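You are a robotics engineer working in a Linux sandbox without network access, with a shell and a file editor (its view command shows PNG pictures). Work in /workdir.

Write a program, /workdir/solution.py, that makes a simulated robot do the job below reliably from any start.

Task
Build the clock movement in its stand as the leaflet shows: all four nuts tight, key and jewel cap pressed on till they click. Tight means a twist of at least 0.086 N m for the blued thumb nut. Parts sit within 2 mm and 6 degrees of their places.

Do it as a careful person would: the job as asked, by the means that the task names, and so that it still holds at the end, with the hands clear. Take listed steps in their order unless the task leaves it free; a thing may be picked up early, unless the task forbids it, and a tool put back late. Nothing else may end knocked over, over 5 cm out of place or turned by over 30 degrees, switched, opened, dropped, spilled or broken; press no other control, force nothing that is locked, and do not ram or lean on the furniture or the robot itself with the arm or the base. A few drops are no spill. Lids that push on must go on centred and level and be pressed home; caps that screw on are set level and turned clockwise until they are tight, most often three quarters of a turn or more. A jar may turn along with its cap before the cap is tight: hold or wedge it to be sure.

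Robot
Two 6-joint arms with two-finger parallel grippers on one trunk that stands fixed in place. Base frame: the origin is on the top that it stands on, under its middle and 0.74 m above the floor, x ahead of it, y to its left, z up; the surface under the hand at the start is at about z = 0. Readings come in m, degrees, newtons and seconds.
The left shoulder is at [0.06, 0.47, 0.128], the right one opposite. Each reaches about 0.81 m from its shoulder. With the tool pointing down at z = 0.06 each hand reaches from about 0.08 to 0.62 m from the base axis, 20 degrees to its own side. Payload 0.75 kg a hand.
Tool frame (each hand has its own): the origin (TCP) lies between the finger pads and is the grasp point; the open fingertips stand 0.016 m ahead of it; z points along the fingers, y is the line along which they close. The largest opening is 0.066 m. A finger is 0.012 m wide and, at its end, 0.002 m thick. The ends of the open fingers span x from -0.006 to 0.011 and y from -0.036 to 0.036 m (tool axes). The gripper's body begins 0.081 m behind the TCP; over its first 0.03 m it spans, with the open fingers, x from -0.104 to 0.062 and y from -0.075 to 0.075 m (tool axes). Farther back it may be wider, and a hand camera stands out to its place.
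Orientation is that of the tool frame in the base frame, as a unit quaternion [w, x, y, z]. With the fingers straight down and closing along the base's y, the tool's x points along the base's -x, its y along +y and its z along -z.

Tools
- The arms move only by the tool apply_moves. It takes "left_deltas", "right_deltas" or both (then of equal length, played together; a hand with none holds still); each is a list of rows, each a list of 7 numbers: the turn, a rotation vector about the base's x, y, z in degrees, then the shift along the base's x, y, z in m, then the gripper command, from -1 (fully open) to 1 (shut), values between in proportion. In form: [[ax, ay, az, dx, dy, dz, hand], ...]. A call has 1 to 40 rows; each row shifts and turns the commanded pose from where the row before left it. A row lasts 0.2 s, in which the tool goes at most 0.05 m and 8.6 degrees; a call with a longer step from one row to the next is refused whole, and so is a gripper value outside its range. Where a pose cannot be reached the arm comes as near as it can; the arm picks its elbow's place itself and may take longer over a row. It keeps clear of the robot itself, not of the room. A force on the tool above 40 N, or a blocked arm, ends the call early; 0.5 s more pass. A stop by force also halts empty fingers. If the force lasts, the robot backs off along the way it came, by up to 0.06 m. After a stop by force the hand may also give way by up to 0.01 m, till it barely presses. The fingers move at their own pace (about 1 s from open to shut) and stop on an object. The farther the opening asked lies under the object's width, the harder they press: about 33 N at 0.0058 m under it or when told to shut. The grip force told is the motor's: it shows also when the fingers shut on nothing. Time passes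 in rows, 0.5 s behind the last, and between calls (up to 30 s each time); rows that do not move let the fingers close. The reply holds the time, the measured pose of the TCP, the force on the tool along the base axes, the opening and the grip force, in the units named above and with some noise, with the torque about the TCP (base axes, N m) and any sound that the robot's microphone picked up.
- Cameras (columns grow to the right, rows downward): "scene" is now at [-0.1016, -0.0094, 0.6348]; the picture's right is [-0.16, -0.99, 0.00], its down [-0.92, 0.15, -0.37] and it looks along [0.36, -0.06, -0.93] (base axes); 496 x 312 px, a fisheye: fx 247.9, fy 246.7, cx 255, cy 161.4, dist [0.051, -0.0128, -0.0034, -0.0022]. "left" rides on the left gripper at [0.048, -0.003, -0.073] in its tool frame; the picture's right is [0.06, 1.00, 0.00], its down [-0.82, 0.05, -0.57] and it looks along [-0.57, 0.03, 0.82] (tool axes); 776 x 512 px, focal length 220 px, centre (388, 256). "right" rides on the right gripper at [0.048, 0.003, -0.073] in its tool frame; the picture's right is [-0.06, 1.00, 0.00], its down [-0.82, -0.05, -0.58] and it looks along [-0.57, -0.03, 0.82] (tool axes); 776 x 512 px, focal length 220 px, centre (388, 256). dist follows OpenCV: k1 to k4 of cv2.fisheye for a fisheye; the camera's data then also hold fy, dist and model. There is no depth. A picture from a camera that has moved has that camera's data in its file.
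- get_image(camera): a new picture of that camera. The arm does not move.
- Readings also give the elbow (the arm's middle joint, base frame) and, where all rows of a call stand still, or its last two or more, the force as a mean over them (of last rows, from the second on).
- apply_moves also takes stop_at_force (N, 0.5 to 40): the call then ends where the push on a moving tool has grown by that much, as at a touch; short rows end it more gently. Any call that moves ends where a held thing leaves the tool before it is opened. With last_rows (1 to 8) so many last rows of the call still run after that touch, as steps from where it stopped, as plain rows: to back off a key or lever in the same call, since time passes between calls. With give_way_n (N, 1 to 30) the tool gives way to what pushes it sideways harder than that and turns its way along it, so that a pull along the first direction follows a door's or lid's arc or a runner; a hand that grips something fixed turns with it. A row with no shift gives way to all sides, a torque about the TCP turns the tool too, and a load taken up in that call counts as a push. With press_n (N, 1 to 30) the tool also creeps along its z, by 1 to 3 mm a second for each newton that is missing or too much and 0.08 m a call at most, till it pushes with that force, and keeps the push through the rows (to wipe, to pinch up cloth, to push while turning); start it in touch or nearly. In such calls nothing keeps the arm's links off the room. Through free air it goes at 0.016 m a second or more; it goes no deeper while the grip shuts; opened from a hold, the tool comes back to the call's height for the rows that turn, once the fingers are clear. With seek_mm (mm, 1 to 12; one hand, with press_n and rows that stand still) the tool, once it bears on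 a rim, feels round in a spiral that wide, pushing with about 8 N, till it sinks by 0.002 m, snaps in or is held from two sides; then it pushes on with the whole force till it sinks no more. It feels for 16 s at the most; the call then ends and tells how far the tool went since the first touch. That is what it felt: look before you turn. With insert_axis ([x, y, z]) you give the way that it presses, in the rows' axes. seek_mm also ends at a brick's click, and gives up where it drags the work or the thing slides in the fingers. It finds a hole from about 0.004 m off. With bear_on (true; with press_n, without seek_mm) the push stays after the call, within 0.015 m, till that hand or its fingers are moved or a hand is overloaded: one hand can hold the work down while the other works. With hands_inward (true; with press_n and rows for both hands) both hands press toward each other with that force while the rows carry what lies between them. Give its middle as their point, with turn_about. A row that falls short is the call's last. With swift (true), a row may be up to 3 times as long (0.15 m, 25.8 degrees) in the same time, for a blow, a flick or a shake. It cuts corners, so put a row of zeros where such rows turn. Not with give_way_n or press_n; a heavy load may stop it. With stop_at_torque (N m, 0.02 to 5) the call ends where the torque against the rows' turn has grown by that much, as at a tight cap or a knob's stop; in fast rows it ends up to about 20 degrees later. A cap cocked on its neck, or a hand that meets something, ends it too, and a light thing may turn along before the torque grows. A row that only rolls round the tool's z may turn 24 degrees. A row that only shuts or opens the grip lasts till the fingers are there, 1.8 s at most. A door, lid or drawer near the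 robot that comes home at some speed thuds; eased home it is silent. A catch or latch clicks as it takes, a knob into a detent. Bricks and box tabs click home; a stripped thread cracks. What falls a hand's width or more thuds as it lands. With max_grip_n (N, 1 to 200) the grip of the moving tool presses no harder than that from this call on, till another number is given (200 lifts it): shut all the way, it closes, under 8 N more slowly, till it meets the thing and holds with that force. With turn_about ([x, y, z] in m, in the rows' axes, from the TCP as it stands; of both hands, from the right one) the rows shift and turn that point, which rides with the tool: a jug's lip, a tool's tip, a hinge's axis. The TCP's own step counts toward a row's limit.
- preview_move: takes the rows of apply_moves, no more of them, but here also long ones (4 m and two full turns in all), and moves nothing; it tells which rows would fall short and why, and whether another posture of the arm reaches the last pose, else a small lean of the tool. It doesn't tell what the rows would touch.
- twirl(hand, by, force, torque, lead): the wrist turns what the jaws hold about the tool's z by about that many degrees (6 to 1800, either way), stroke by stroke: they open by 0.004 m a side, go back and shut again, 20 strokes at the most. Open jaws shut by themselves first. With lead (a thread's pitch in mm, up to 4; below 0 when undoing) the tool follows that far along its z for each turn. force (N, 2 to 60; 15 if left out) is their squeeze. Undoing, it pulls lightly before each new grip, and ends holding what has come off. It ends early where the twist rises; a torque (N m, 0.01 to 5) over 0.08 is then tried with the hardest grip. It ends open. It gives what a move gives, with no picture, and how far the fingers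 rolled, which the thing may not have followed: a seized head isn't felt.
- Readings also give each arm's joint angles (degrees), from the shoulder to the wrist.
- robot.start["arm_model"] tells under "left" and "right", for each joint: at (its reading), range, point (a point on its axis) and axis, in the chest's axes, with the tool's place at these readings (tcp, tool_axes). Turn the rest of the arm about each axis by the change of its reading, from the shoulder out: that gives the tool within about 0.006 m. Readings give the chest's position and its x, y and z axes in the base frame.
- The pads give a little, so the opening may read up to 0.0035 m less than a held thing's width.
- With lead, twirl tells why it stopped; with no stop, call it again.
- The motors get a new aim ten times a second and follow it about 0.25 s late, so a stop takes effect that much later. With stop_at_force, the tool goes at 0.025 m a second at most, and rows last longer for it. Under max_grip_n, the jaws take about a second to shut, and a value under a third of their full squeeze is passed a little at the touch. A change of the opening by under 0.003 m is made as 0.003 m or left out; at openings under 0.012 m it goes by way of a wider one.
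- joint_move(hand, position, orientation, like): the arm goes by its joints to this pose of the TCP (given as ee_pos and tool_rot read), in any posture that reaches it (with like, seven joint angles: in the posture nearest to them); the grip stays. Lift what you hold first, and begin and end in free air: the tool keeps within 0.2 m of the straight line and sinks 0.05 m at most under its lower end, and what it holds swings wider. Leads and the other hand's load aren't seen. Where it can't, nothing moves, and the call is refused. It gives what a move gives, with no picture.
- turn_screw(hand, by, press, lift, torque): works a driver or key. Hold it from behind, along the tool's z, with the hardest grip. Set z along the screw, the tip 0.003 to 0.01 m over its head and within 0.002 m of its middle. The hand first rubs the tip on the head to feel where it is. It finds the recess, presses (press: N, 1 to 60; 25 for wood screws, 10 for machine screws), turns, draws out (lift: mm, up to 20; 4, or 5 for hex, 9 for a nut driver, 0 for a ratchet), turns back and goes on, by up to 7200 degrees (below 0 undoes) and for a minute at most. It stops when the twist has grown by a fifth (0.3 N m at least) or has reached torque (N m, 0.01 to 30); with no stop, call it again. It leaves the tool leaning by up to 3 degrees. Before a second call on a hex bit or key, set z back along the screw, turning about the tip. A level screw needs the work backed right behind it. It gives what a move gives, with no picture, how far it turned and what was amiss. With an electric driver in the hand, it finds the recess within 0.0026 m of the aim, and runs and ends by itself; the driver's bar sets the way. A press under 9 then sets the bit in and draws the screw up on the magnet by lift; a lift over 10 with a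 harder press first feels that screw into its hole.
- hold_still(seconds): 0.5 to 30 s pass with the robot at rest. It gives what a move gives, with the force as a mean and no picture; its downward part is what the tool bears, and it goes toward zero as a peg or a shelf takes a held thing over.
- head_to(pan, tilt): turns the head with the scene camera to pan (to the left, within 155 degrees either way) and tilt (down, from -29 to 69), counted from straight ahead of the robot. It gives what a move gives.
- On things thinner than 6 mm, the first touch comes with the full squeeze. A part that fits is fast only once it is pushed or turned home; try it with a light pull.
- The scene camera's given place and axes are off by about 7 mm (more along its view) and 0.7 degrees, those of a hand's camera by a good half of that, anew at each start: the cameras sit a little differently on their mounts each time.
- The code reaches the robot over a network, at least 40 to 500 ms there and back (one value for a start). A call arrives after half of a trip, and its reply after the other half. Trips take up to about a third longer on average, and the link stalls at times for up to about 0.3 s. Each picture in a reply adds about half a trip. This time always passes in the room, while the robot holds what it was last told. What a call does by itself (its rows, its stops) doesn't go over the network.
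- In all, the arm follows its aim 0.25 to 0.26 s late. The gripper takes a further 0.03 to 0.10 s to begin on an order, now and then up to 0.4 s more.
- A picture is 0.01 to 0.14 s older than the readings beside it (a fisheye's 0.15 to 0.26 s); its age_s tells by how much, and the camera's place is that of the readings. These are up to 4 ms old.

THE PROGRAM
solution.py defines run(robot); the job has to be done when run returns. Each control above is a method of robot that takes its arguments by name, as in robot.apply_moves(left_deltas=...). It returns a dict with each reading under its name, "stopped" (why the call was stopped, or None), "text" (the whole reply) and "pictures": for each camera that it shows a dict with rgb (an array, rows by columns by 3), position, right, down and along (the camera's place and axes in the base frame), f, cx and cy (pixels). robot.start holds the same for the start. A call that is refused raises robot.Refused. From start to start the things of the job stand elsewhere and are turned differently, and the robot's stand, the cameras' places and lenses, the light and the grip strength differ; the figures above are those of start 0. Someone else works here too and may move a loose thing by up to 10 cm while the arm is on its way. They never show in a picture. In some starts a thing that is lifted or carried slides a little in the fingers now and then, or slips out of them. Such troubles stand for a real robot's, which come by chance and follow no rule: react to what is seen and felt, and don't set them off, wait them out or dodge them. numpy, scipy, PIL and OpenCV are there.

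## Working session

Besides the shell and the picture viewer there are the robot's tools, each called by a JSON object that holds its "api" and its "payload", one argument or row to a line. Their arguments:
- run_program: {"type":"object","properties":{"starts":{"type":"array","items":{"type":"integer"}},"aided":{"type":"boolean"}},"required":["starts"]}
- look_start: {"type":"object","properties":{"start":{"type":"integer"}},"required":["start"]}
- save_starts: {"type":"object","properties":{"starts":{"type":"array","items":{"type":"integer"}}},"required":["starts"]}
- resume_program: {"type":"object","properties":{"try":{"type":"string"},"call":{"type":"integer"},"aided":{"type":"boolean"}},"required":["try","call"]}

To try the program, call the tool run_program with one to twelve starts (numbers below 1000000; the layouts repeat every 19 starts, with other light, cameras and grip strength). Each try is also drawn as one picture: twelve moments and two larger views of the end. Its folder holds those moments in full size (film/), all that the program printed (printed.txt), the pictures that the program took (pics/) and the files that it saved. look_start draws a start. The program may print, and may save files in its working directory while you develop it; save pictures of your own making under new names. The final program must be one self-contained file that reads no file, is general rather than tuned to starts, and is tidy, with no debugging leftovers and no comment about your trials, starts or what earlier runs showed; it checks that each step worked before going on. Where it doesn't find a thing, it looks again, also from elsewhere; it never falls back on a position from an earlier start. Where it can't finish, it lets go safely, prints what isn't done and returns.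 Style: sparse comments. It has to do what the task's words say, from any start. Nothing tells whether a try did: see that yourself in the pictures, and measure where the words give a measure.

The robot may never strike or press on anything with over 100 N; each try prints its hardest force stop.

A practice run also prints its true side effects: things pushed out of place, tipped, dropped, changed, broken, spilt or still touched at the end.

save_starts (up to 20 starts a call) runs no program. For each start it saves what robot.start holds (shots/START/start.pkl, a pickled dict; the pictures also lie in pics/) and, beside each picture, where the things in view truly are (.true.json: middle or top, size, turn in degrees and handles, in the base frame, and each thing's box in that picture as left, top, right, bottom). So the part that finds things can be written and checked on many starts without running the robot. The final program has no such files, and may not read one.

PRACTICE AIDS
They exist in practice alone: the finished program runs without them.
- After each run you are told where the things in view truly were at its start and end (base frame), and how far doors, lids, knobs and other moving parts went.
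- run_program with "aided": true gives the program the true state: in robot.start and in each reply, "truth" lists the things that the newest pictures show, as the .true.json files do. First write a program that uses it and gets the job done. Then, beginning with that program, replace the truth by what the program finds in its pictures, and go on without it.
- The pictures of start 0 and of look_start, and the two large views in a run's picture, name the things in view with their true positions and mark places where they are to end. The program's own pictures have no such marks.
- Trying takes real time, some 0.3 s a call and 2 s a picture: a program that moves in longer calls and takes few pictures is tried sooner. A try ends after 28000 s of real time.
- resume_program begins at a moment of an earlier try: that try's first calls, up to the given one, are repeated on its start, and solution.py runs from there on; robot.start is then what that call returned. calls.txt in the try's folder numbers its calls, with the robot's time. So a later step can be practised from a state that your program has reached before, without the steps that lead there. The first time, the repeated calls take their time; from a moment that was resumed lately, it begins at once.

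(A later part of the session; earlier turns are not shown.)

```bash
cd /workdir; cat src/j_hand.py
```

```text
NUT_PITCH = 0.7
PECKS = [(0, 0), (0, 0), (0.9, 0), (-0.9, 0), (0, 0.9), (0, -0.9), (1.6, 0), (-1.6, 0)]


def note(*words):
    print(*words)


class Hold:
    """A part in the fingers and its pose in the tool's frame."""

    def __init__(self, plan, part):
        self.plan, self.arm, self.part, self.kind = plan, plan.arm, part, part.kind
        self.pose, self.score = inverse(self.arm.tool) @ part.pose, 0.0

    @property
    def where(self):
        return self.arm.tool @ self.pose

    def check(self):
        if self.arm.width < self.plan.grasp.width - 4.5:
            self.part.pose = self.where
            raise Mishap(f"the {self.kind.name} is not in the fingers")

    def follow(self, view):
        """Measures the part's pose in the fingers anew."""
        self.check()
        near, shape = view.altered(self.arm.lens, view.blocked), self.kind.shape
        found = fit(shape, [near], self.pose, spread((0.7, 1.5, 1), 0.3), reaches=(3, 2.5, 2, 1.5, 1.5))
        moved = norm(gap(found.pose, self.pose) * [0.3, 0.3, 0.3, 1, 1, 1])
        if moved > 0.9 or found.score < max(0.85 * self.score, 0.45):
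            offsets, starts = lattice(9, 0.6)[:, [0, 2, 1]], []
            for lean in range(-30, 31, 5):
                where = pose(None, TIP) @ pose(rot_y(lean), -rot_y(lean) @ TIP) @ self.pose
                scores = scan(shape, [near], where, offsets)
                starts.append((scores.max(), shifted(where, offsets[scores.argmax()])))
            starts = [found.pose] + [where for _, where in sorted(starts, key=lambda s: -s[0])[:4]]
            loose = max((fit(shape, [near], where, spread((2, 5, 3), (3, 0.5, 3))) for where in starts), key=lambda f: f.score)
            found = loose if loose.score > found.score + 0.04 else found
        note('   follow', round(found.score, 2), gap(found.pose, self.pose).round(1))
        self.pose, self.score = found.pose, found.score

    def tool_for(self, where):
        """The tool's pose that puts the part there; a round part may be spun."""
        planned = where @ pose(rot_z(self.plan.spin))
        if self.kind.period:
            return planned @ inverse(self.pose)
        axes = (planned @ self.plan.grasp.tool @ self.pose)[:3, :3]
        return pose(swing(axes[:, 2], where[:3, 2]) @ axes, where[:3, 3]) @ inverse(self.pose)


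class Descent:
    """Lowers a hand in small steps and tells from the motors' effort when it bears on something."""

    def __init__(self, arm):
        self.arm, self.free = arm, []

    @property
    def load(self):
        return self.arm.force[2] - np.median(self.free[-4:]) if self.free else 0.0

    def step(self, miss, down, gain=0.55, clear=False):
        step, before = np.r_[miss[:5] * gain, -down], self.arm.read[2, 3]
        n = int(abs(down) / 2) + 1
        self.arm.rows([step / n] * n + [STILL])
        if clear and before - self.arm.read[2, 3] > 0.7:
            self.free.append(self.arm.force[2])

    def reach(self, target, aside=0.8, above=0.6, tries=12):
        """Comes down on a pose from a little above it."""
        for _ in range(tries):
            miss = gap(target, self.arm.tool)
            height, centred = -miss[5], norm(miss[3:5]) < aside and norm(miss[:3]) < 1.2
            if centred and height < above or self.load > 8:
                break
            down = 0 if height < above or height < 4 and norm(miss[3:5]) > 2 else min(0.6 * height + 0.4, 6)
            self.step(miss, down, clear=height > 3)
        return gap(target, self.arm.tool)

    def ease(self):
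        if self.load > 3:
            self.step(STILL, -min(self.load, 10))


class Hands(Scout):
    """Taking parts, putting them on their pins, tightening and pressing."""

    hold = None

    def seat_pose(self, seat, plate=None):
        return (self.plate if plate is None else plate) @ pose(None, seat[:3])

    def sight(self, part, views, reach):
        """Finds a loose part again near where it was."""
        shape, offsets = part.kind.shape, lattice(reach, 0.8)
        start = shifted(part.pose, offsets[scan(shape, views, part.pose, offsets).argmax()])
        prior = spread((0.3, 0.3, 4), (10, 10, 1)) if part.tilt < 3 else spread(3, (10, 10, 2))
        found = fit(shape, views, start, prior)
        note('   sight', round(found.score, 2), gap(found.pose, part.pose).round(1))
        if found.score < 0.42:
            raise Mishap(f"the {part.kind.name} is not where it was")
        part.pose = found.pose

    def take_hold(self, part, plan, seat=None):
        """Closes the fingers on a loose part, or on one that is on this seat's pin."""
        arm, grasp = plan.arm, plan.grasp
        part.pose = part.squared()
        clear = max(part.cloud()[:, 2].max(), PLATE_TOP + seat[3] if seat else 0) - apply(part.pose, grasp.point)[2]
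        self.park(self.other(arm))
        arm.grip, views = -1.0, []
        if not self.travel(arm, shifted(part.pose @ grasp.tool, UP * (clear + 40))):
            raise Mishap(f"the {part.kind.name} was not reached")
        for reach in (14, 2):
            views.append(self.look(arm))
            if seat:
                part.pose = self.locate_plate(views[-1]) @ inverse(self.plate) @ plan.source
            else:
                self.sight(part, views, reach)
            if reach > 2:
                arm.line(shifted(part.pose @ grasp.tool, UP * (clear + 10)), speed=8)
        target = part.pose @ grasp.tool
        arm.set_opening(plan.opening)
        descent = Descent(arm)
        descent.reach(shifted(target, UP * (clear + 2)), 1.5, 3)
        miss = descent.reach(target)
        note('   reach', miss.round(1), round(descent.load, 1))
        descent.ease()
        if norm(miss[3:]) > 4:
            raise Mishap(f"the fingers did not get down beside the {part.kind.name}")
        arm.set_opening(0)
        self.hold = Hold(plan, part)
        self.hold.check()
        return self.hold

    def pick(self, part, plan):
        hold = self.take_hold(part, plan)
        self.parts.remove(part)
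        hold.arm.lift(50)
        hold.follow(self.look(hold.arm))
        return hold

    def set_down(self, hold, where):
        arm = hold.arm
        if not self.travel(arm, hold.tool_for(shifted(where, UP * 45)), 175):
            hold.check()
            raise Mishap("there was no way to a free place")
        hold.follow(self.look(arm))
        descent = Descent(arm)
        for height in (20, 4, -1):
            descent.reach(hold.tool_for(shifted(where, UP * height)), 1.5, 1.5)
        descent.ease()
        self.let_go(hold)
        self.parts.append(hold.part)

    def locate_plate(self, view):
        plate = self.learn_from(view)
        if plate is None:
            raise Mishap("the plate was not seen")
        return plate

    def aim(self, hold):
        """Measures the held part and the plate in one picture."""
        view = self.look(hold.arm)
        hold.follow(view)
        return self.locate_plate(view.without(apply(hold.where, hold.kind.cloud)))

    def thread(self, hold, seat):
        """Pecks at the pin's top until the part has gone over it; returns the seat as it is seen from here."""
        arm, rise = hold.arm, seat[3] - seat[2]
        if not self.travel(arm, hold.tool_for(shifted(self.seat_pose(seat), UP * (rise + 22))), 175):
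            hold.check()
            raise Mishap("the plate was not reached")
        self.calibration.commit(0.7)
        for offset in PECKS:
            descent = Descent(arm)
            for height in (8, 3):
                goal = self.seat_pose(seat, self.aim(hold))
                goal = shifted(goal, rot_z(heading(arm.tool[:3, 0])) @ [*offset, 0])
                descent.reach(hold.tool_for(goal @ pose(None, UP * (rise + height))), 1.0, 1.5)
            for _ in range(24):
                hold.check()
                depth = rise - (inverse(goal) @ hold.where)[2, 3]
                miss = gap(hold.tool_for(goal @ pose(None, UP * (rise - depth))), arm.tool)
                note('   peck', round(depth, 1), miss.round(1), round(descent.load, 1))
                if depth > hold.kind.entry:
                    return goal, descent
                if descent.load > 7:
                    break
                descent.step(miss, 1.6 * (norm(miss[3:5]) < 0.8 or depth > 0.5), 0.5, depth < -2)
            arm.lift(depth + 12, 5)
        raise Mishap(f"the {hold.kind.name} did not go on its pin")

    def lower(self, hold, goal, descent):
        """Lowers the part till it bears; returns how far it still stands above its seat."""
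        for _ in range(16):
            height = (inverse(goal) @ hold.where)[2, 3]
            note('   lower', (inverse(goal) @ hold.where)[:3, 3].round(1), round(descent.load, 1), hold.arm.force)
            if descent.load > 9 or height < 0.3:
                break
            descent.step(STILL, np.clip(height, 2, 7))
        descent.ease()
        return height

    def let_go(self, hold):
        arm = hold.arm
        hold.part.pose, self.hold = hold.where, None
        arm.set_opening(hold.plan.release)
        back = shifted(arm.tool, UP * 10 - 18 * arm.tool[:3, 2])
        arm.go(shifted(arm.tool, UP * 10), back, arm.raised(back, back[2, 3] + 22), speed=7, within=15)
        arm.set_opening(66)

    def inspect(self, arm, kind, seat):
        """The part on its pin as (height above its seat, turn) from where the hand is, or None if it is not seen there."""
        view = self.look(arm)
        goal, fits = self.seat_pose(seat, self.locate_plate(view)), []
        for height in np.arange(0, seat[3] - seat[2], 2.0):
            shape = kind.shape.joined(self.built, -np.array(seat[:3]) - UP * height)
            for spin in (0, -8, 8, -20, 20) if kind.period and kind.radius < 25 else (0,):
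                start = goal @ pose(rot_z(spin), UP * height)
                fits.append(fit(shape, [view], start, spread((1, 1, 6), (0.3, 0.3, 1.5)), reaches=(2.5, 2, 1.5, 1.5)))
        found = max(fits, key=lambda f: f.score * min(1, f.seen / 0.2))
        miss = gap(inverse(goal) @ found.pose, np.eye(4))
        note('   inspect', round(found.score, 2), round(found.seen, 2), miss.round(1), np.round(sorted(f.score for f in fits)[::-1][:12:2], 2))
        self.shown = view, found
        return (miss[5], miss[2] if kind.period else 0.0) if found.score > 0.36 else None

    def hand_over(self, point, rolls):
        """The arm and upright pose that suit work at this point best; rolls gives the tool's headings."""
        options = []
        for arm in self.arms:
            for yaw in rolls:
                tool = pose(self.plate[:3, :3] @ hand_axes(yaw), point)
                effort = strain(arm, tool)
                if effort is not None:
                    options.append((effort, len(options), arm, tool))
        if not options:
            raise Unfinished("the movement is out of reach")
        return min(options)[2:]

    def tighten(self, seat, height):
        """Runs a nut down stroke by stroke; True once the twist has risen."""
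        arm, tool = self.hand_over(apply(self.seat_pose(seat), UP * (height + 21)), range(0, 360, 10))
        self.park(self.other(arm))
        arm.grip = -1.0
        self.travel(arm, arm.raised(tool, tool[2, 3] + 35))
        self.calibration.commit(0.7)
        goal = self.seat_pose(seat, self.locate_plate(self.look(arm)))
        arm.set_opening(30)
        descent = Descent(arm)
        descent.reach(shifted(tool, UP * 16), 1.5, 3)
        arm.true_axis(np.array([140, 0, -140]) * arm.side)
        upright = pose(swing(arm.tool[:3, 2], -goal[:3, 2]) @ arm.tool[:3, :3], apply(goal, UP * (height + 23)))
        descent.reach(upright)
        done = False
        for _ in range(16):
            point = apply(goal, UP * (max(height, 0) + 21))
            turned = self.stroke(arm, point, 70 if height > 1.6 else 20)
            height -= turned / 360 * NUT_PITCH
            done = turned < 280 and self.tight(arm, point)
            if done:
                break
        arm.centre(point, 1.5, 3)
        arm.lift(45)
        arm.set_opening(66)
        return arm, done

    def stroke(self, arm, point, step):
        """Turns a nut clockwise until the wrist's range ends or the nut holds back, and rolls back open."""
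        arm.centre(point)
        arm.set_opening(0)
        turned, width = 0, arm.width
        while turned < 280:
            before = arm.tool[:3, 3]
            free = arm.roll(step, stop_at_torque=0.12)
            walked = norm((arm.tool[:3, 3] - before)[:2])
            if not free or arm.torque[2] > 0.13 or arm.width < width - 1.2 or walked > 1.6 + step / 70:
                break
            turned += step
        note('   stroke', turned, (arm.tool[:3, 3] - point).round(1), arm.width, arm.torque[2], arm.stopped)
        arm.set_opening(30)
        arm.centre(point, 1.5, 3)
        arm.roll(-140 - arm.side * arm.q[5])
        return turned

    def tight(self, arm, point):
        """Turns on slowly with the hardest grip and tells whether the nut resists."""
        arm.centre(point, 0.5)
        arm.set_opening(0)
        twists, width = [0.0], arm.width
        for _ in range(14):
            arm.rows([np.r_[arm.axis * 3, 0, 0, 0]] + [STILL] * 3)
            twists.append(arm.torque[2])
            if np.mean(twists[-2:]) > 0.18 or arm.width < width - 1.4:
                break
        note('   twists', np.array(twists), arm.width, width)
        arm.set_opening(30)
        return max(np.convolve(twists, [0.5, 0.5])) > 0.13

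    def press(self, kind, seat, height):
        """Presses a part with the shut fingertips until it clicks."""
        arm, tool = self.hand_over(apply(self.seat_pose(seat), UP * (height + kind.crown + TIP[2])),
                                   (90, 270) if kind.period else kind.headings)
        self.park(self.other(arm))
        self.travel(arm, arm.raised(tool, tool[2, 3] + 35))
        self.calibration.commit(0.7)
        goal = self.seat_pose(seat, self.locate_plate(self.look(arm)))
        arm.set_opening(0)
        tool = pose(tool[:3, :3], apply(goal, UP * (height + kind.crown)) - tool[:3, :3] @ TIP)
        descent = Descent(arm)
        descent.reach(shifted(tool, UP * 14), 1.5, 3)
        descent.reach(shifted(tool, UP * 1), 0.6)
        for _ in range(16):
            descent.step(gap(tool, arm.tool), 4, 0.3)
            heard = self.clicked
            note('   press', gap(arm.tool, tool).round(1), round(descent.load, 1), arm.force, heard, arm.stopped)
            if heard or arm.stopped or arm.force[2] > 32:
                break
        arm.lift(45)
        arm.set_opening(66)
        return arm
```

```bash
cd /workdir; cat src/f_plan.py; cat src/h_bench.py
```

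```text
TIP = np.array([2.9, 0.0, 15.3])
PITCHES = (-62, -55, -45, -35, -22, -10, 0, 10, 20, 32, 42, 55)
PLAYS = ((14, 0), (8, 0.8))
MAP_ORIGIN, MAP_SIZE = np.array([-150, -700]), np.array([950, 1400])


def cells(points):
    at = np.clip(points[..., :2] - MAP_ORIGIN + 0.5, 0, MAP_SIZE - 1).astype(int)
    return at[..., 0], at[..., 1]


def stamp(heights, points):
    np.maximum.at(heights, cells(points), points[:, 2])
    return heights


def widened(heights, margin):
    return cv2.dilate(heights, cv2.getStructuringElement(cv2.MORPH_ELLIPSE, (2 * margin + 1,) * 2))


def box_points(low, high, step):
    axes = [np.linspace(a, b, int((b - a) / step) + 2) for a, b in zip(low, high)]
    points = np.array(list(itertools.product(*axes)))
    return points[((points == low) | (points == high)).any(1)]


@functools.lru_cache(None)
def finger_points(width):
    slices = [box_points((-1.6 - 0.3 * back, 0.1 * back, 15.3 - back),
                         (7.6 + 0.22 * back, min(1.7 + 0.44 * back, 28), 15.3 - back), 3 + back / 6)
              for back in (0, 2, 4, 7, 10, 14, 18, 24, 30, 38, 46, 56, 70)]
    one = np.unique(np.vstack(slices), axis=0) + [0, width / 2, 0]
    return np.vstack([one, one * [1, -1, 1]])


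BODY = np.vstack([box_points(*corners, 14) for corners in (
    ((-28, -75, -100), (28, 75, -81)), ((36, -14, -100), (62, 14, -73)), ((-104, -25, -150), (-40, 25, -85)),
    ((-35, -35, -220), (35, 35, -150)))])
STAND = np.vstack([PLATE.cloud(), box_points((-88, -50, 0), (88, 50, 0), 0.7)])


class Part:
    """One loose part."""

    def __init__(self, kind, where):
        self.kind, self.pose, self.merit, self.usual = kind, where, 0.0, True

    @property
    def middle(self):
        return apply(self.pose, self.kind.middle)

    @property
    def tilt(self):
        return angle_between(self.pose[:3, 2], UP)

    def cloud(self):
        return apply(self.pose, self.kind.cloud)

    def squared(self):
        """Its pose, with a round part spun so that its y lies level and a reversible one counted as right way up."""
        if self.kind in REVERSIBLE and self.tilt > 90:
            return Part(self.kind, self.pose @ pose(rot_y(180), 2 * self.kind.middle)).squared()
        if self.kind.period:
            return self.pose
        return pose(rot_z(heading(self.pose[:3, 2]) * (self.tilt > 3)) @ rot_y(self.tilt * (self.tilt > 3)), self.pose[:3, 3])


class Room:
    """Height maps that tell how freely the hand can come down to a pose."""

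    def __init__(self, heights):
        self.maps = [widened(heights, margin) for margin in (1, 3, 6, 10)]

    def crowding(self, tool, width):
        """0 where there is plenty of room, more where it is tight, None where the hand would touch."""
        fingers, body = apply(tool, finger_points(round(width))), apply(tool, BODY)
        at = cells(fingers)
        free = sum((fingers[:, 2] - heights[at]).min() > 0.8 for heights in self.maps)
        above = (body[:, 2] - self.maps[3][cells(body)]).min()
        if not free or above < 4:
            return None
        return (0, 4, 1.2, 0.3, 0)[free] + 2 * max(0, 1 - above / 15)


def straddles(tool, width, heights):
    fingers = apply(tool, finger_points(round(width)))
    return (fingers[:, 2] - heights[cells(fingers)]).min() > 0


class Grasp:
    """A way to hold a kind of part: the tool's pose in the part's frame."""

    def __init__(self, grip, yaw, pitch):
        self.point, self.width, self.cost = np.array(grip[0], float), grip[1], grip[2] + abs(pitch - 10) / 20 + 2 * (pitch > 40)
        axes = hand_axes(yaw, pitch)
        self.tool, self.yaw, self.pitch = pose(axes, self.point - axes @ TIP), yaw, pitch


def strain(arm, tool, rise=0.0):
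    """How awkward a pose and the way up from it are for the arm; None if out of reach."""
    cost = 0.0
    for where in (tool, shifted(tool, UP * rise)):
        q = joints_for(arm.side, where, 590)
        if q is None or q[4] < 15:
            return None
        span = norm(where[:3, 3] - 200 * where[:3, 2] - shoulder(arm.side))
        cost = max(cost, max(0, span - 540) / 40 + max(0, 35 - q[4]) / 10 + (q[3] / 70) ** 2 + (q[5] / 170) ** 4)
    return cost


class Site:
    """A part at a pose among other things, and the cost of holding it there."""

    def __init__(self, where, room, rise, cloud=np.zeros((0, 3))):
        self.pose, self.room, self.rise = where, room, rise
        self.own = stamp(np.full(MAP_SIZE, -99, np.float32), cloud)

    def cost(self, arm, grasp, spin=0):
        tool = self.pose @ pose(rot_z(spin)) @ grasp.tool
        effort = strain(arm, tool, self.rise) if tool[2, 2] < -0.42 else None
        if effort is not None:
            for play, extra in PLAYS:
                crowding = self.room.crowding(tool, grasp.width + play)
                if crowding is not None and straddles(tool, grasp.width + play, self.own):
                    yield effort + crowding + extra, play, spin

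    def best(self, arm, grasp, spins=(0,)):
        """The least cost with its play of the fingers and its spin of the part."""
        return min((option for spin in spins for option in self.cost(arm, grasp, spin)), default=(np.inf, 0, 0))


class Plan:
    def __init__(self, arm, grasp, take, put, where):
        self.arm, self.grasp, self.cost = arm, grasp, grasp.cost + take[0] + put[0]
        self.opening, self.release = grasp.width + take[1], grasp.width + put[1]
        self.goal, self.spin = where, put[2]


def takes(arms, kind, source, grips, pitches):
    """The grasps that suit a site; of a round part, only the best heading for each grip and pitch."""
    for arm, grip, pitch in itertools.product(arms, grips, pitches):
        grasps = [Grasp(grip, yaw, pitch) for yaw in kind.headings]
        options = sorted(((source.best(arm, grasp), grasp) for grasp in grasps), key=lambda option: option[0])
        for take, grasp in options if kind.period else options[:1]:
            if take[0] < np.inf:
                yield arm, grasp, take


def plans(options, goal, spins):
    """The ways to bring a part to a site with one of these takes, cheapest first."""
    found = [Plan(arm, grasp, take, goal.best(arm, grasp, spins), goal.pose) for arm, grasp, take in options]
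    return sorted((plan for plan in found if plan.cost < np.inf), key=lambda plan: plan.cost)


def laid(kind, axes, spot, level):
    """The pose in which a part so turned has its middle over the spot and rests on the level."""
    points = kind.cloud @ axes.T
    middle = (points.min(0) + points.max(0)) / 2
    return pose(axes, (spot[0] - middle[0], spot[1] - middle[1], level - points[:, 2].min()))


def righting_plans(options, kind, room, spot):
    """The ways to let a part go over a spot as nearly upright as the hand can lean, best first."""
    found = []
    for (arm, grasp, take), yaw, lean in itertools.product(options, (-45, 0, 45), range(-60, 71, 10)):
        axes = hand_axes(heading(spot - shoulder(arm.side)) + yaw, lean) @ grasp.tool[:3, :3].T
        for drop in (0, 8, 16, 24):
            where = laid(kind, axes, spot, drop)
            effort = strain(arm, where @ grasp.tool, 50)
            crowding = effort is not None and room.crowding(where @ grasp.tool, grasp.width + 14)
            if crowding is not None and effort is not None:
                cost = effort + crowding + drop / 8 + angle_between(axes[:, 2], UP) / 3
                found.append(Plan(arm, grasp, (take[0] - grasp.cost, *take[1:]), (cost, 14, 0), where))
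                break
    return sorted(found, key=lambda plan: plan.cost)
STILL = np.zeros(6)
TRAVEL = 165.0
HAND = np.vstack([BODY, finger_points(66)[::3], finger_points(0)[::3]])


def aimed(arm, point, axes, distance, row=140):
    """The tool's pose that shows a point at this distance and picture row."""
    ray = arm.lens[:3, :3] @ unit([0, (row - 256) / 220, 1])
    return pose(axes, np.array(point, float) - axes @ (arm.lens[:3, 3] + distance * ray))


class Bench:
    """Both arms, their calibration and the plate."""

    def __init__(self, robot):
        self.robot = robot
        self.arms = [Arm(robot, name, self.take) for name in ("right", "left")]
        self.calibration = Calibration(self.arms)
        self.built, self.works, self.sounds = PLATE, STAND, ""
        self.parts, self.ground = [], fine(FIXED)

    def take(self, reply):
        self.sounds += str(reply.get("heard") or "")
        for arm in self.arms:
            arm.take(reply)

    @property
    def plate(self):
        return self.calibration.plate

    @property
    def clicked(self):
        return "snap" in self.sounds or "click" in self.sounds

    def other(self, arm):
        return self.arms[arm is self.arms[0]]

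    def park(self, arm):
        home = pose(hand_axes(40 * arm.side), (290, -340 * arm.side, 230))
        if norm(gap(home, arm.tool)[3:]) > 40:
            self.travel(arm, home)

    def heights(self, without=None):
        heights = stamp(self.ground.copy(), apply(self.plate, self.works))
        for part in self.parts:
            if part is not without:
                stamp(heights, part.cloud())
        return heights

    def headroom(self):
        """A function that tells how far a hand at a pose is above everything near it."""
        heights = cv2.dilate(self.heights(), np.ones((31, 31)))

        def above(tool):
            points = apply(tool, HAND)
            return (points[:, 2] - heights[cells(points)]).min()
        return above

    def travel(self, arm, target, level=TRAVEL):
        """Rises, crosses over on a way that is free and comes down on the target."""
        here, above, routes = arm.tool, self.headroom(), []
        for detour, top in itertools.product((False, True), (level, level + 45, level + 90)):
            rise, sink = ([arm.raised(tool, z) for z in np.arange(top, tool[2, 3] + 5, -25)] for tool in (here, target))
            via = [pose(hand_axes(55 * arm.side), (240, -190 * arm.side, top))] * detour
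            stops = [(rise + [here])[0], *via, (sink + [target])[0]]
            crossing = [tool for leg in zip(stops, stops[1:]) for tool in arm.arc(*leg)]
            tight = sum(above(tool) < 10 + 35 * (arm.grip == 1) for tool in crossing)
            routes.append((tight + 1.5 * detour, len(routes), [*rise[::-1], *crossing, *sink[1:], target]))
            if not tight:
                break
        return arm.go(*min(routes)[2], speed=40, within=14)

    def look(self, arm):
        arm.rows([STILL] * 2)
        return arm.look()

    def see_plate(self, view):
        expected = self.calibration.expected(view)
        doubt = np.sqrt(np.diag(np.linalg.inv(expected))[3:].sum())
        prior, starts = expected / 25, [self.plate]
        if doubt > 2:
            offsets, starts = lattice(min(3 * doubt, 60), 1.5), []
            for yaw, rise in itertools.product(*[(0,) if doubt < 8 else (-1, 0, 1)] * 2):
                where = nudged(self.plate, np.array([0, 0, 3.5 * yaw, 0, 0, 9 * rise]))
                scores = scan(PLATE_RIM, [view], where, offsets)
                starts.append((scores.max(), shifted(where, offsets[scores.argmax()])))
            starts = [fit(PLATE_RIM, [view], where, prior, self.plate, (10, 7, 5, 3, 2)).pose
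                      for _, where in sorted(starts, key=lambda s: -s[0])[:3]]
        found = max((fit(self.built, [view], where, prior, self.plate) for where in starts), key=lambda f: f.score)
        return found, prior

    def learn_from(self, view):
        """Improves the calibration and returns the plate's pose as this view has it, or None."""
        found, prior = self.see_plate(view)
        if found.score < 0.38 or found.seen < 0.1:
            return None
        seen = inverse(view.pose) @ found.pose
        self.calibration.add_plate(view, found, prior)
        self.calibration.solve()
        return view.arm.place(view).pose @ seen

    def plate_looks(self, arm):
        middle = self.plate[:3, 3] + UP * 10
        ahead = heading(middle - shoulder(arm.side))
        for yaw, pitch, roll, distance, row in itertools.product((-70, -35, 0, 35, 70), (-15, 5, 25, 40), (-20, 0, 20),
                                                                 (150, 190, 240), (100, 150)):
            tool = aimed(arm, middle, hand_axes(ahead + yaw, pitch, roll), distance, row)
            q = joints_for(arm.side, tool, 585)
            if q is not None and q[4] > 25 and abs(q[3]) < 70 and tool[2, 3] > 125 and (tool @ arm.lens)[2, 3] > 135:
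                yield tool

    def find_plate(self, arm):
        self.park(self.other(arm))
        for pan, tilt in ((0, 66), (20, 55), (-20, 55)):
            self.park(arm)
            self.take(self.robot.head_to(pan=pan, tilt=tilt))
            for guess in plate_guesses(self.robot.get_image(camera="scene")["pictures"]["scene"]):
                middle = guess[:3, 3]
                if not self.travel(arm, aimed(arm, middle, hand_axes(heading(middle - shoulder(arm.side)) - 40 * arm.side, 20), 210, 125)):
                    continue
                view, scores = self.look(arm), []
                ways = [guess @ pose(rot_z(half)) for half in (0, 180)]
                for way in ways:
                    self.calibration.restart(way)
                    scores.append(self.see_plate(view)[0].score)
                self.calibration.restart(ways[np.argmax(scores)])
                if self.learn_from(view) is not None:
                    return
        raise Unfinished("the plate was not found")

    def calibrate(self):
        """Learns the arms' errors and the plate's pose; returns the views it took."""
        views = []
        for arm in self.arms:
            self.park(arm)
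            for _ in range(2):
                self.calibration.add_fingers(self.look(arm))
                self.calibration.solve()
        self.calibration.commit()
        self.find_plate(self.arms[0])
        for arm in self.arms:
            self.park(self.other(arm))
            looks, good = list(self.plate_looks(arm)), 0
            looks.sort(key=lambda tool: abs(tool[2, 3] - 170) + 200 * abs(tool[2, 2] + 0.92))
            for attempt in range(min(20, len(looks))):
                gains = [self.calibration.gain(arm, tool) for tool in (looks if good else looks[:1])]
                if self.travel(arm, looks.pop(int(np.argmax(gains))), 140):
                    view = self.look(arm)
                    views.append(view)
                    good += self.learn_from(view) is not None
                    if good < 4:
                        self.calibration.add_fingers(view)
                if good == 9:
                    break
            if good < 4:
                raise Unfinished(f"the {arm.name} arm could not be calibrated")
            arm.mat = mat_colour([view for view in views if view.arm is arm])
        self.calibration.solve()
        self.calibration.commit()
        return [view.arm.place(view) for view in views]


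class Unfinished(Exception):
    pass


class Mishap(Exception):
    pass
```

```bash
cd /workdir; cat src/c_arm.py; cat src/d_shapes.py; cat dev/full.py dev/offline.py dev/data.py; cat /tmp/p1.py
```

```text
JOINT_LOW = np.array([-170, -100, 8, -170, 8, -170])
JOINT_HIGH = np.array([170, 66, 172, 170, 122, 170])
LENS = {side: pose(Rotation.from_matrix([[-0.06 * side, -0.8163, -0.5745], [0.9982, -0.049 * side, -0.0344 * side],
                                         [0, -0.5755, 0.8178]]).as_matrix(), (47.8, 2.87 * side, -73.1))
        for side in (1, -1)}


def shoulder(side):
    return np.array([60.0, -470.0 * side, 128.0])


def chain(side, q):
    """The tool's pose for six joint angles, with each joint's axis and a point on it."""
    top = shoulder(side)
    base = rot_z(side * q[0])
    upper = base @ rot_y(q[1])
    elbow = top + upper @ [60, 0, 300]
    fore = upper @ rot_y(q[2] - 90)
    wrist = elbow + fore[:, 0] * 300
    rolled = fore @ rot_x(side * q[3])
    hand = rolled @ rot_y(q[4]) @ rot_x(side * q[5])
    axes = np.array([side * UP, base[:, 1], base[:, 1], side * fore[:, 0], rolled[:, 1], side * hand[:, 0]])
    tool = pose(np.c_[-hand[:, 2], hand[:, 1], hand[:, 0]], wrist + 200 * hand[:, 0])
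    return tool, axes, np.array([top, top, elbow, wrist, wrist, wrist])


def forward(side, q):
    return chain(side, q)[0]


def joints_for(side, tool, longest=598.0):
    """Joint angles that reach a tool pose with the elbow up, or None."""
    x, y, z = tool[:3, 3] - 200 * tool[:3, 2] - shoulder(side)
    out, upper = np.hypot(x, y), np.hypot(60, 300)
    span = np.hypot(out, z)
    if not 190 < span < longest:
        return None
    rise = np.arctan2(z, out) + np.arccos((upper ** 2 + span ** 2 - 300 ** 2) / (2 * upper * span))
    dip = np.degrees(np.arctan2(upper * np.sin(rise) - z, out - upper * np.cos(rise)))
    swivel, lean = heading((x, y)), np.degrees(np.arctan2(300, 60) - rise)
    hand = (rot_z(swivel) @ rot_y(dip)).T @ np.c_[tool[:3, 2], tool[:3, 1], -tool[:3, 0]]
    q = np.array([side * swivel, lean, dip + 90 - lean, side * heading((-hand[2, 0], hand[1, 0])),
                  np.degrees(np.arccos(np.clip(hand[0, 0], -1, 1))), side * heading((hand[0, 2], hand[0, 1]))])
    return q if np.all((q > JOINT_LOW) & (q < JOINT_HIGH)) else None


def hand_axes(yaw, pitch=0.0, roll=0.0):
    """Tool axes with the fingers leaning by pitch toward the heading yaw and the camera behind them."""
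    return rot_z(yaw) @ rot_y(-pitch) @ rot_x(roll) @ DOWN


class Arm:
    """One arm, moved and read in calibrated coordinates (mm, degrees)."""

    def __init__(self, robot, name, on_reply):
        self.robot, self.name, self.on_reply = robot, name, on_reply
        self.side = 1 if name == "right" else -1
        self.errors = np.zeros(12)
        self.grip, self.bias, self.looks = -1.0, np.zeros(3), 0
        self.take(robot.start)
        self.axis = -UP

    def take(self, reply):
        w, x, y, z = reply[self.name + "_tool_rot"]
        self.read = pose(Rotation.from_quat([x, y, z, w]).as_matrix(), np.array(reply[self.name + "_ee_pos"]) * 1000)
        self.q = np.delete(reply[self.name + "_joint angles"], 2).astype(float)
        self.width = reply[self.name + "_width"] * 1000
        self.force = np.array(reply[self.name + "_force"])
        self.torque = np.array(reply[self.name + "_torque"])
        self.stopped, self.text = reply.get("stopped"), reply.get("text", "")

    def correction(self, q):
        return forward(self.side, q + self.errors[:6]) @ inverse(forward(self.side, q))

    @property
    def mount_error(self):
        return pose(turn(self.errors[6:9]), self.errors[9:])

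    @property
    def lens(self):
        return LENS[self.side] @ self.mount_error

    @property
    def tool(self):
        return self.correction(self.q) @ shifted(self.read, self.bias)

    def place(self, view):
        view.pose = self.correction(view.q) @ view.read @ self.mount_error
        return view

    def as_read(self, target):
        q = joints_for(self.side, target, 605)
        return shifted(inverse(self.correction(self.q if q is None else q - self.errors[:6])) @ target, -self.bias)

    def call(self, control, **arguments):
        self.on_reply(getattr(self.robot, control)(**arguments))

    def rows(self, steps, **options):
        for first in range(0, len(steps), 40):
            rows = [[*map(float, s[:3]), *(float(v) / 1000 for v in s[3:]), self.grip] for s in steps[first:first + 40]]
            self.call("apply_moves", **{self.name + "_deltas": rows}, **options)
            for step in steps[first:first + 40]:
                self.axis = turn(step[:3]) @ self.axis
            if self.stopped or angle_between(self.axis, self.read[:3, 2]) > 6:
                self.axis = self.read[:3, 2]
            if self.stopped:
                return False
        return True

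    def steps_through(self, targets, speed=30.0, turning=8.0):
        steps, last = [], self.read
        for target in map(self.as_read, targets):
            step = gap(target, last)
            n = int(max(norm(step[:3]) / turning, norm(step[3:]) / speed)) + 1
            steps += [step / n] * n
            last = target
        return steps

    def line(self, *targets, speed=30.0, rest=0, **options):
        return self.rows(self.steps_through(targets, speed) + [np.zeros(6)] * rest, **options)

    def go(self, *targets, speed=30.0, within=7.0):
        """Follows the targets and makes up for the slack that the joints have on the way."""
        free = self.line(*targets, speed=speed)
        for _ in range(2):
            if free and norm(gap(targets[-1], self.tool)[3:]) > within:
                free = self.line(targets[-1], speed=min(speed, 10))
        return free and norm(gap(targets[-1], self.tool)[3:]) < 25

    def lift(self, height, speed=8.0):
        return self.go(self.raised(self.tool, self.tool[2, 3] + height), speed=speed, within=max(height / 3, 4))

    def arc(self, begin, end):
        """Poses along a joint-space path that sinks no lower than its lower end."""
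        first, last = (joints_for(self.side, tool, 605) for tool in (begin, end))
        if last is None:
            return [end]
        first = self.q + self.errors[:6] if first is None else first
        n, floor = int(np.abs(last - first).max() / 4) + 1, min(begin[2, 3], end[2, 3])
        path = [forward(self.side, first + (last - first) * (k + 1) / n) for k in range(n)]
        return [self.raised(tool, floor) for tool in path]

    def raised(self, tool, level):
        """The pose lifted to at least this level, leaning outward as far as the reach demands."""
        if tool[2, 3] >= level:
            return tool
        hinge = unit(np.cross(tool[:3, 3] - shoulder(self.side), UP))
        for lean in range(0, 45, 3):
            lifted = nudged(tool, np.r_[hinge * lean, 0, 0, level - tool[2, 3]])
            if joints_for(self.side, lifted, 588) is not None:
                return lifted
        return shifted(tool, UP * (level - tool[2, 3]))

    def roll(self, angle, pace=22.0, **options):
        """Turns about the commanded tool axis, so that only the last joint moves."""
        n = int(abs(angle) / pace) + 1
        return self.rows([np.r_[self.axis * angle / n, 0, 0, 0]] * n, **options)

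    def true_axis(self, angles):
        """Rolls through these joint angles and learns the commanded axis from the tool's wobble."""
        seen = []
        for angle in angles:
            self.roll(self.side * (angle - self.q[5]))
            seen.append(self.read[:3, :3])
        terms = np.vstack([np.c_[np.eye(2), axes[:2, :2]] for axes in seen])
        wobble = np.linalg.lstsq(terms, np.concatenate([axes[:2, 2] for axes in seen]), rcond=None)[0][2:]
        self.axis = unit(self.axis + seen[-1][:, :2] @ wobble)

    def centre(self, point, aside=0.7, level=1.6):
        for _ in range(10):
            miss = point - self.tool[:3, 3]
            if norm(miss[:2]) < aside and abs(miss[2]) < level:
                break
            self.rows([np.r_[0, 0, 0, miss * [0.6, 0.6, 0.9]], np.zeros(6)])

    def set_opening(self, width, **options):
        self.grip = float(np.clip(1 - width / 33, -1, 1))
        self.rows([np.zeros(6)], **options)

    def look(self):
        view = View(self.robot.get_image(camera=self.name)["pictures"][self.name])
        return self.adopt(view)

    def adopt(self, view):
        view.arm, view.q, view.width = self, self.q, self.width
        view.mask_fingers(self.lens, self.width)
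        self.looks += 1
        told = (view.read @ inverse(LENS[self.side]))[:3, 3] - self.read[:3, 3]
        self.bias = self.bias + (told - self.bias) / min(self.looks, 4)
        return self.place(view)
PLATE_TOP = 24.0
ARBOR = (-50.2, 0.0)
PINS = [(-22.0, 0.0), (2.66, 0.0), (24.3, 0.0), (43.45, 0.0), (62.5, 0.0)]
STUDS = [(x, y) for x in (-50.2, 13.5) for y in (-33.1, 33.1)]
FINGER_OUTLINE = [(-25.2, 6.6, -50), (-1.6, 0, 15.2), (7.3, 0.1, 15.5), (8.2, 1.7, 15.5), (17.2, 21.2, -29),
                  (25.5, 19, -38), (25.5, 200, -38)]


def finger_shape(width):
    shape = Shape(1.3)
    for side in (-1, 1):
        for a, b, outward in (((6.4, 0.11, 15.43), (-0.7, 0.01, 15.22), (0, -side, 0)),
                              ((-2.3, 0.2, 13.2), (-22.9, 5.96, -43.5), (0, -side, 0)),
                              ((8.5, 2.27, 14.04), (15.03, 16.49, -18.23), (1, 0, 0))):
            shape.line(*[(x, side * (width / 2 + y), z) for x, y, z in (a, b)], outward, sign=-1)
    return shape


def plate_shape(pins=True):
    shape, long, wide, corner = Shape(2.0), 78, 42, 8.2
    for k in (-1, 1):
        shape.line((corner - long, k * wide, 0), (long - corner, k * wide, 0), (0, k, 0), sign=1)
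        shape.line((k * long, corner - wide, 0), (k * long, wide - corner, 0), (k, 0, 0), sign=1)
        shape.line((-80, k * 49.85, -5), (80, k * 49.85, -5), (0, k, 0), weight=0.5)
        shape.line((k * 87.75, -44, -5), (k * 87.75, 44, -5), (k, 0, 0), weight=0.5)
    for (i, j), start in zip(((1, 1), (-1, 1), (-1, -1), (1, -1)), (0, 90, 180, 270)):
        shape.ring(corner, 0, (i * (long - corner), j * (wide - corner)), (start, start + 90), sign=1)
    posts = [(ARBOR, 2.25, 62, 1.45), (PINS[4], 1.27, 57.7, 0.7)]
    posts += [(at, 1.27, 43.1, 0.7) for at in PINS[:4]] + [(at, 2.25, 53, 1.6) for at in STUDS]
    for at, radius, height, tip in posts * pins:
        shape.wall(radius, 1, 38, at).ring(radius, 0, at, sign=-1).ring(tip, height, at, weight=2)
        shape.solid(radius, 0, height - 1.5, at).solid(tip, 0, height, at)
    return shape


def tube(shape, radius, z0, z1, bore=0.0, foot=0.5):
    shape.wall(radius, z0 + 0.3, z1 - 0.3).solid(radius, z0, z1).ring(radius, z1)
    if foot:
        shape.ring(radius, z0, weight=foot)
    if bore:
        shape.ring(bore, z1, sign=-1, weight=2, face=UP)
    return shape


def barrel_shape():
    shape = tube(tube(Shape(1.5), 4.97, 16.1, 20, 2.6), 20.8, 3.4, 16.1)
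    return shape.ring(23.4, 3.4, weight=0.4).solid(23.4, 0.8, 3.4)


def wheel_shape(level, outer, inner):
    shape = tube(Shape(1.0), 3.55, level + 1, 37, 1.41, foot=0).ring(outer, level, weight=0.4)
    shape.ring(inner, level, face=UP).ring(inner, level - 2, face=-UP).solid(outer, level - 2, level, bore=inner)
    shape.ring(5.66, level, weight=0.5).solid(5.4, level - 2, level)
    return shape.wall(4.4, 1, level - 4, weight=0.7).solid(4.4, 0, level - 2).ring(4.4, 0, weight=0.3)


def anchor_shape():
    shape = Shape(0.8).wall(3.87, 0.3, 36.7, weight=0.5).ring(3.87, 0, weight=0.5).ring(3.87, 37)
    shape.solid(3.87, 0, 37).ring(1.48, 37, sign=-1, weight=2)
    for k in (-1, 1):
        knees = np.array([(-0.05, 3.8 * k), (-4.97, 11.78 * k), (-12.98, 14.08 * k)])
        for a, b in zip(knees, knees[1:]):
            bar(shape, a, b, 1.49, 29.9, 32, 0.8)
    return shape


def bar(shape, a, b, half, z0, z1, trim):
    a, b = np.array(a, float), np.array(b, float)
    along = np.r_[unit(b - a), 0]
    for out in (np.cross(UP, along), np.cross(along, UP)):
        for z, weight in ((z1, 1), (z0, 0.5)):
            shape.line(np.r_[a, z] + out * half + along * trim, np.r_[b, z] + out * half - along * trim, out, weight=weight)
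    for t in np.linspace(0, 1, int(norm(b - a) / half * 1.2) + 2):
        shape.solid(half, z0, z1, a + (b - a) * t)


def pillar_shape():
    shape = Shape(1.0).wall(4.75, 5, 15).wall(4.75, 23, 33).wall(5.55, 18, 20).solid(4.75, 0, 35)
    shape.ring(5.45, 37.5).wall(5.45, 35, 37.5).solid(5.45, 35, 37.5, bore=3.6).ring(3.43, 38, sign=-1, weight=1.5, face=UP)
    return shape.ring(5.45, 0.5).wall(5.45, 0.5, 3).solid(5.45, 0.5, 3).ring(3.43, 0, sign=-1, weight=1.5, face=-UP)


def bridge_shape(plain, jewelled, bars):
    shape = Shape(1.2)
    for at in plain + jewelled:
        shape.ring(6.8, 5, at).ring(6.8, 0, at, weight=0.5).solid(6.8, 0, 5, at)
        if at in plain:
            shape.ring(2.85, 5, at, weight=1.5)
        else:
            shape.ring(3.7, 5, at, weight=1.5).ring(1.94, 5, at, sign=-1)
    for a, b in bars:
        bar(shape, a, b, 4.85, 0, 4.6, 6)
    return shape


def nut_shape():
    shape = tube(Shape(1.0), 9, 3.9, 11, 2.77, foot=0.4).solid(6, 0, 3.9)
    return shape.ring(2.77, 0, sign=-1, weight=2, face=-UP)


def ratchet_shape():
    return tube(Shape(1.0), 6.44, 3.6, 8, 2.64).ring(14.5, 3.6).ring(14.5, 0.7).solid(14.5, 0.7, 3.6)


def balance_shape():
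    shape = tube(Shape(1.0), 4.24, 6, 9, 1.52, foot=0).solid(4.24, 0, 9).solid(16.04, 3, 6.1, bore=13.2)
    return shape.ring(16.04, 6.1).ring(13.2, 6.1).ring(16.04, 3, weight=0.6)


def cap_shape():
    return tube(Shape(0.8), 5.5, 0, 7.66, foot=0.6).ring(2.73, 8, weight=1.5)


def key_shape():
    shape = Shape(1.0).wall(4.74, 0.3, 16).solid(4.74, 0, 16).ring(4.74, 0).ring(3.87, 20.1, weight=0.7).solid(3.87, 0, 20.1)
    for at in ((-12.65, 22.2), (12.65, 22.2)):
        shape.solid(9.25, -1.8, 1.8, at, upright=True)
        for k in (-1, 1):
            shape.ring(9.25, 1.8 * k, at, upright=True)
    return shape


class Kind:
    """A kind of part. Grips are (fingertips' place, width, cost), seats are (x, y, z, top of the pin)."""

    def __init__(self, name, shape, grips, seats, period=0, headings=None, entry=3.0, crown=0.0):
        self.name, self.shape, self.grips, self.seats, self.period = name, shape, grips, seats, period
        self.headings, self.entry, self.crown = headings or range(0, 360, 15), entry, crown
        self.cloud = shape.cloud()
        self.height = self.cloud[:, 2].max()
        self.middle = np.array([0, 0, self.height / 2])
        self.radius = np.hypot(*self.cloud[:, :2].T).max()
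        self.spins = range(0, 360, period or 15)


def wheel_kind(name, pin, level, outer, inner, tips):
    return Kind(name, wheel_shape(level, outer, inner), [((0, 0, tips), 7, 0)], [(*PINS[pin], 0, 43.1)])


PLATE, PLATE_RIM = plate_shape(), plate_shape(False)
ENDS, JEWELS = [(0, -33.1), (0, 33.1)], [(x - 13.5, 0) for x, _ in PINS]
SPOKES = [((0, 0), end) for end in ENDS]
BAR_GRIPS = [((0, y, 1.5), 9.7, 0) for y in (-17, 17)]
BARREL = Kind("spring barrel", barrel_shape(), [((0, 0, 7), 41.6, 0)], [(*ARBOR, 0, 62)])
LARGE = wheel_kind("large wheel", 0, 19.55, 20.05, 17.16, 28)
MEDIUM = wheel_kind("medium wheel", 1, 23.6, 17, 14.16, 29.5)
SMALL = wheel_kind("small wheel", 2, 27.65, 14.5, 11.63, 32)
ESCAPE = wheel_kind("escape wheel", 3, 31.65, 10.35, 8.07, 34.3)
ANCHOR = Kind("pallet anchor", anchor_shape(), [((0, 0, 34.3), 7.7, 0), ((0, 0, 20), 7.7, 2)], [(*PINS[4], 0, 57.7)], 360)
PILLAR = Kind("pillar", pillar_shape(), [((0, 0, 28), 10, 0)], [(*at, 0, 53) for at in STUDS])
CROSS = Kind("cross bridge", bridge_shape(ENDS, JEWELS, SPOKES + [JEWELS[:2], JEWELS[2:4], JEWELS[3:]]), BAR_GRIPS,
             [(13.5, 0, 38, 57.7)], 360, (90, 270), 7.5)
STRAIGHT = Kind("straight bridge", bridge_shape(ENDS + [(0, 0)], [], SPOKES), BAR_GRIPS, [(*ARBOR, 38, 62)], 180, (90, 270), 12)
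NUT = Kind("thumb nut", nut_shape(), [((0, 0, 6), 18.5, 0)], [(*at, 43, 53) for at in STUDS], entry=2.5)
BALANCE = Kind("balance wheel", balance_shape(), [((0, 0, 3.5), 32, 0)], [(*PINS[4], 43, 57.7)])
RATCHET = Kind("ratchet wheel", ratchet_shape(), [((0, 0, 5.4), 12.9, 0)], [(*ARBOR, 43, 62)])
CAP = Kind("jewel cap", cap_shape(), [((0, 0, 3.5), 11.5, 0)], [(*PINS[4], 53.3, 57.7)], entry=1.5, crown=8)
KEY = Kind("winding key", key_shape(), [((0, 0, 11), 9.5, 0), ((0, 0, 4.5), 9.5, 0.5)], [(*ARBOR, 51, 62)], 180, (0, 90, 180, 270), crown=20.1)
UNDERSIDE_GRIPS = {BARREL: [((0, 0, 7), 46.8, 0)], ANCHOR: [((0, 0, 12), 7.7, 0)], NUT: [((0, 0, 8), 18.5, 0)],
                   CROSS: [((0, y, 3.3), 9.7, 0) for y in (-17, 17)], BALANCE: [((0, 0, 6.5), 32, 0)],
                   RATCHET: [((0, 0, 4.5), 29, 0)], CAP: [((0, 0, 4.5), 11.5, 0)],
                   **{wheel: [((0, 0, 8), 8.8, 0)] for wheel in (LARGE, MEDIUM, SMALL, ESCAPE)}}
REVERSIBLE = (PILLAR, STRAIGHT)
ORDER = [BARREL, LARGE, MEDIUM, SMALL, ESCAPE, ANCHOR, PILLAR, CROSS, STRAIGHT, NUT, BALANCE, RATCHET, CAP, KEY]
from phys import *
import load,traceback
def run(robot):
    t=time.time();out=open('notes.txt','w');J=[]
    def note(*w):
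        print(f'[{round(time.time()-t)}s {len(LOG)}p]',*w,file=out,flush=True)
    load.note=note
    realprint=print
    def tell(*w): realprint(*w);note('PRINT',*w)
    load.print=tell
    init=Job.__init__
    def patched(s,r): init(s,r);record(s);J.append(s)
    Job.__init__=patched
    try: load.run(robot)
    except Exception: note(traceback.format_exc());realprint(traceback.format_exc()[-600:])
    finally:
        j=J[0];pickle.dump((j.calibration.held,j.ground.astype(np.float16)),open('state.pkl','wb'))
        save_log(robot.start.get('truth'));realprint('real',round(time.time()-t),'s',len(LOG),'pics')
from data import *
class FakeRobot:
    def __init__(s): s.start=pickle.load(open('/workdir/shots/0/start.pkl','rb'))
def all_things(n):
    import json
    T={}
    for c in('scene','left','right'):
        d=json.load(open(f'/workdir/shots/{n}/pics/000_{c}.true.json'))
        for x in d if isinstance(d,list) else d['things']: T[(x['name'],*np.round(np.array(x['centre'])*100))]=x
    return list(T.values())
def fake_job(things):
    j=Job(FakeRobot());p=[t for t in things if t['name']=='pillar plate'][0]
    j.calibration.plate=pose(rot_z(p['yaw']),(p['centre'][0]*1000,p['centre'][1]*1000,24))
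    H=true_ground(things);H[fine(FIXED)>0]=0;H[H==150]=0;H[H==600]=0;j.ground=np.maximum(H,fine(FIXED));j.parts=true_parts(things);return j
def advance(j,kind,seat):
    j.works=np.vstack([j.works,kind.cloud+seat[:3]])
from phys import *
import os
SETS={6:'009_start6',9:'009_start9',21:'024_start21',22:'024_start22',23:'024_start23',30:'024_start30',31:'024_start31',33:'024_start33'}
def dataset(key,tags=('survey',)):
    LOG,things=pickle.load(open(f'/workdir/runs/{SETS[key]}/log.pkl','rb'))
    last=[e for e in LOG if e['tag']=='survey'][-1];err={n:s['errors'] for n,s in last['state'].items()}
    return [view_of(e,err) for e in LOG if e['tag'] in tags],things,last['plate']
def prepared(key):
    V,things,plate=dataset(key,('survey','cal'));V=[v for v in V if v.pose[2,3]<290]
    for side in (1,-1):
        mine=[v for v in V if v.arm.side==side];m=mat_colour(mine)
        for v in mine: v.arm.mat=m
    return V,things,plate
def topmap(H,top=45):
    im=cv2.applyColorMap(np.clip(H/top*255,0,255).astype(np.uint8),cv2.COLORMAP_TURBO);im[H==0]=(60,60,60);return im
import sys;sys.path.insert(0,'/workdir/dev')
from offline import *
for n in map(int,sys.argv[1:]):
    j=fake_job(all_things(n));t=time.time();out=[]
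    for kind,seat in j.todo:
        if any(p.kind is kind for p in j.parts):
          for _ in range(3):
            try: part,plan,direct=j.choose(kind,seat)
            except Unfinished as e: out.append('FAIL '+kind.name+str([p.middle.round() for p in j.parts if p.kind is kind]));j.parts.remove([p for p in j.parts if p.kind is kind][0]);break
            if direct:
                if plan.cost>6: out.append(f'{kind.name} {plan.cost:.0f} p{plan.grasp.pitch}')
                j.parts.remove(part);break
            out.append(f'relay {kind.name} {plan.cost:.0f} t{angle_between(plan.goal[:3,2],UP):.0f}');part.pose=plan.goal
        advance(j,kind,seat)
    print(n,j.plate[:2,3].round(),round(time.time()-t),'s',out,flush=True)
```

```bash
cd /workdir; sed -i 's/j=fake_job(all_things(n))/j=fake_job(dataset(n)[1])/' /tmp/p1.py; timeout 550 python -u /tmp/p1.py 6 9 21 22 23 30 31 33 2>&1 | tail -30
```

```text
6 [290.   0.] 5 s []
9 [ 240. -100.] 6 s ['relay winding key 5 t5']
21 [290.   0.] 6 s ['relay winding key 11 t10', 'FAIL winding key[array([471., 120.,  40.])]']
22 [290.   0.] 6 s ['thumb nut 6 p-62']
23 [ 290. -100.] 6 s []
30 [290.   0.] 5 s ['relay winding key 17 t30', 'FAIL winding key[array([489., 221.,  40.])]']
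31 [240. -50.] 7 s ['relay winding key 6 t5']
33 [290.   0.] 7 s ['relay pallet anchor 3 t0', 'winding key 6 p55']
```

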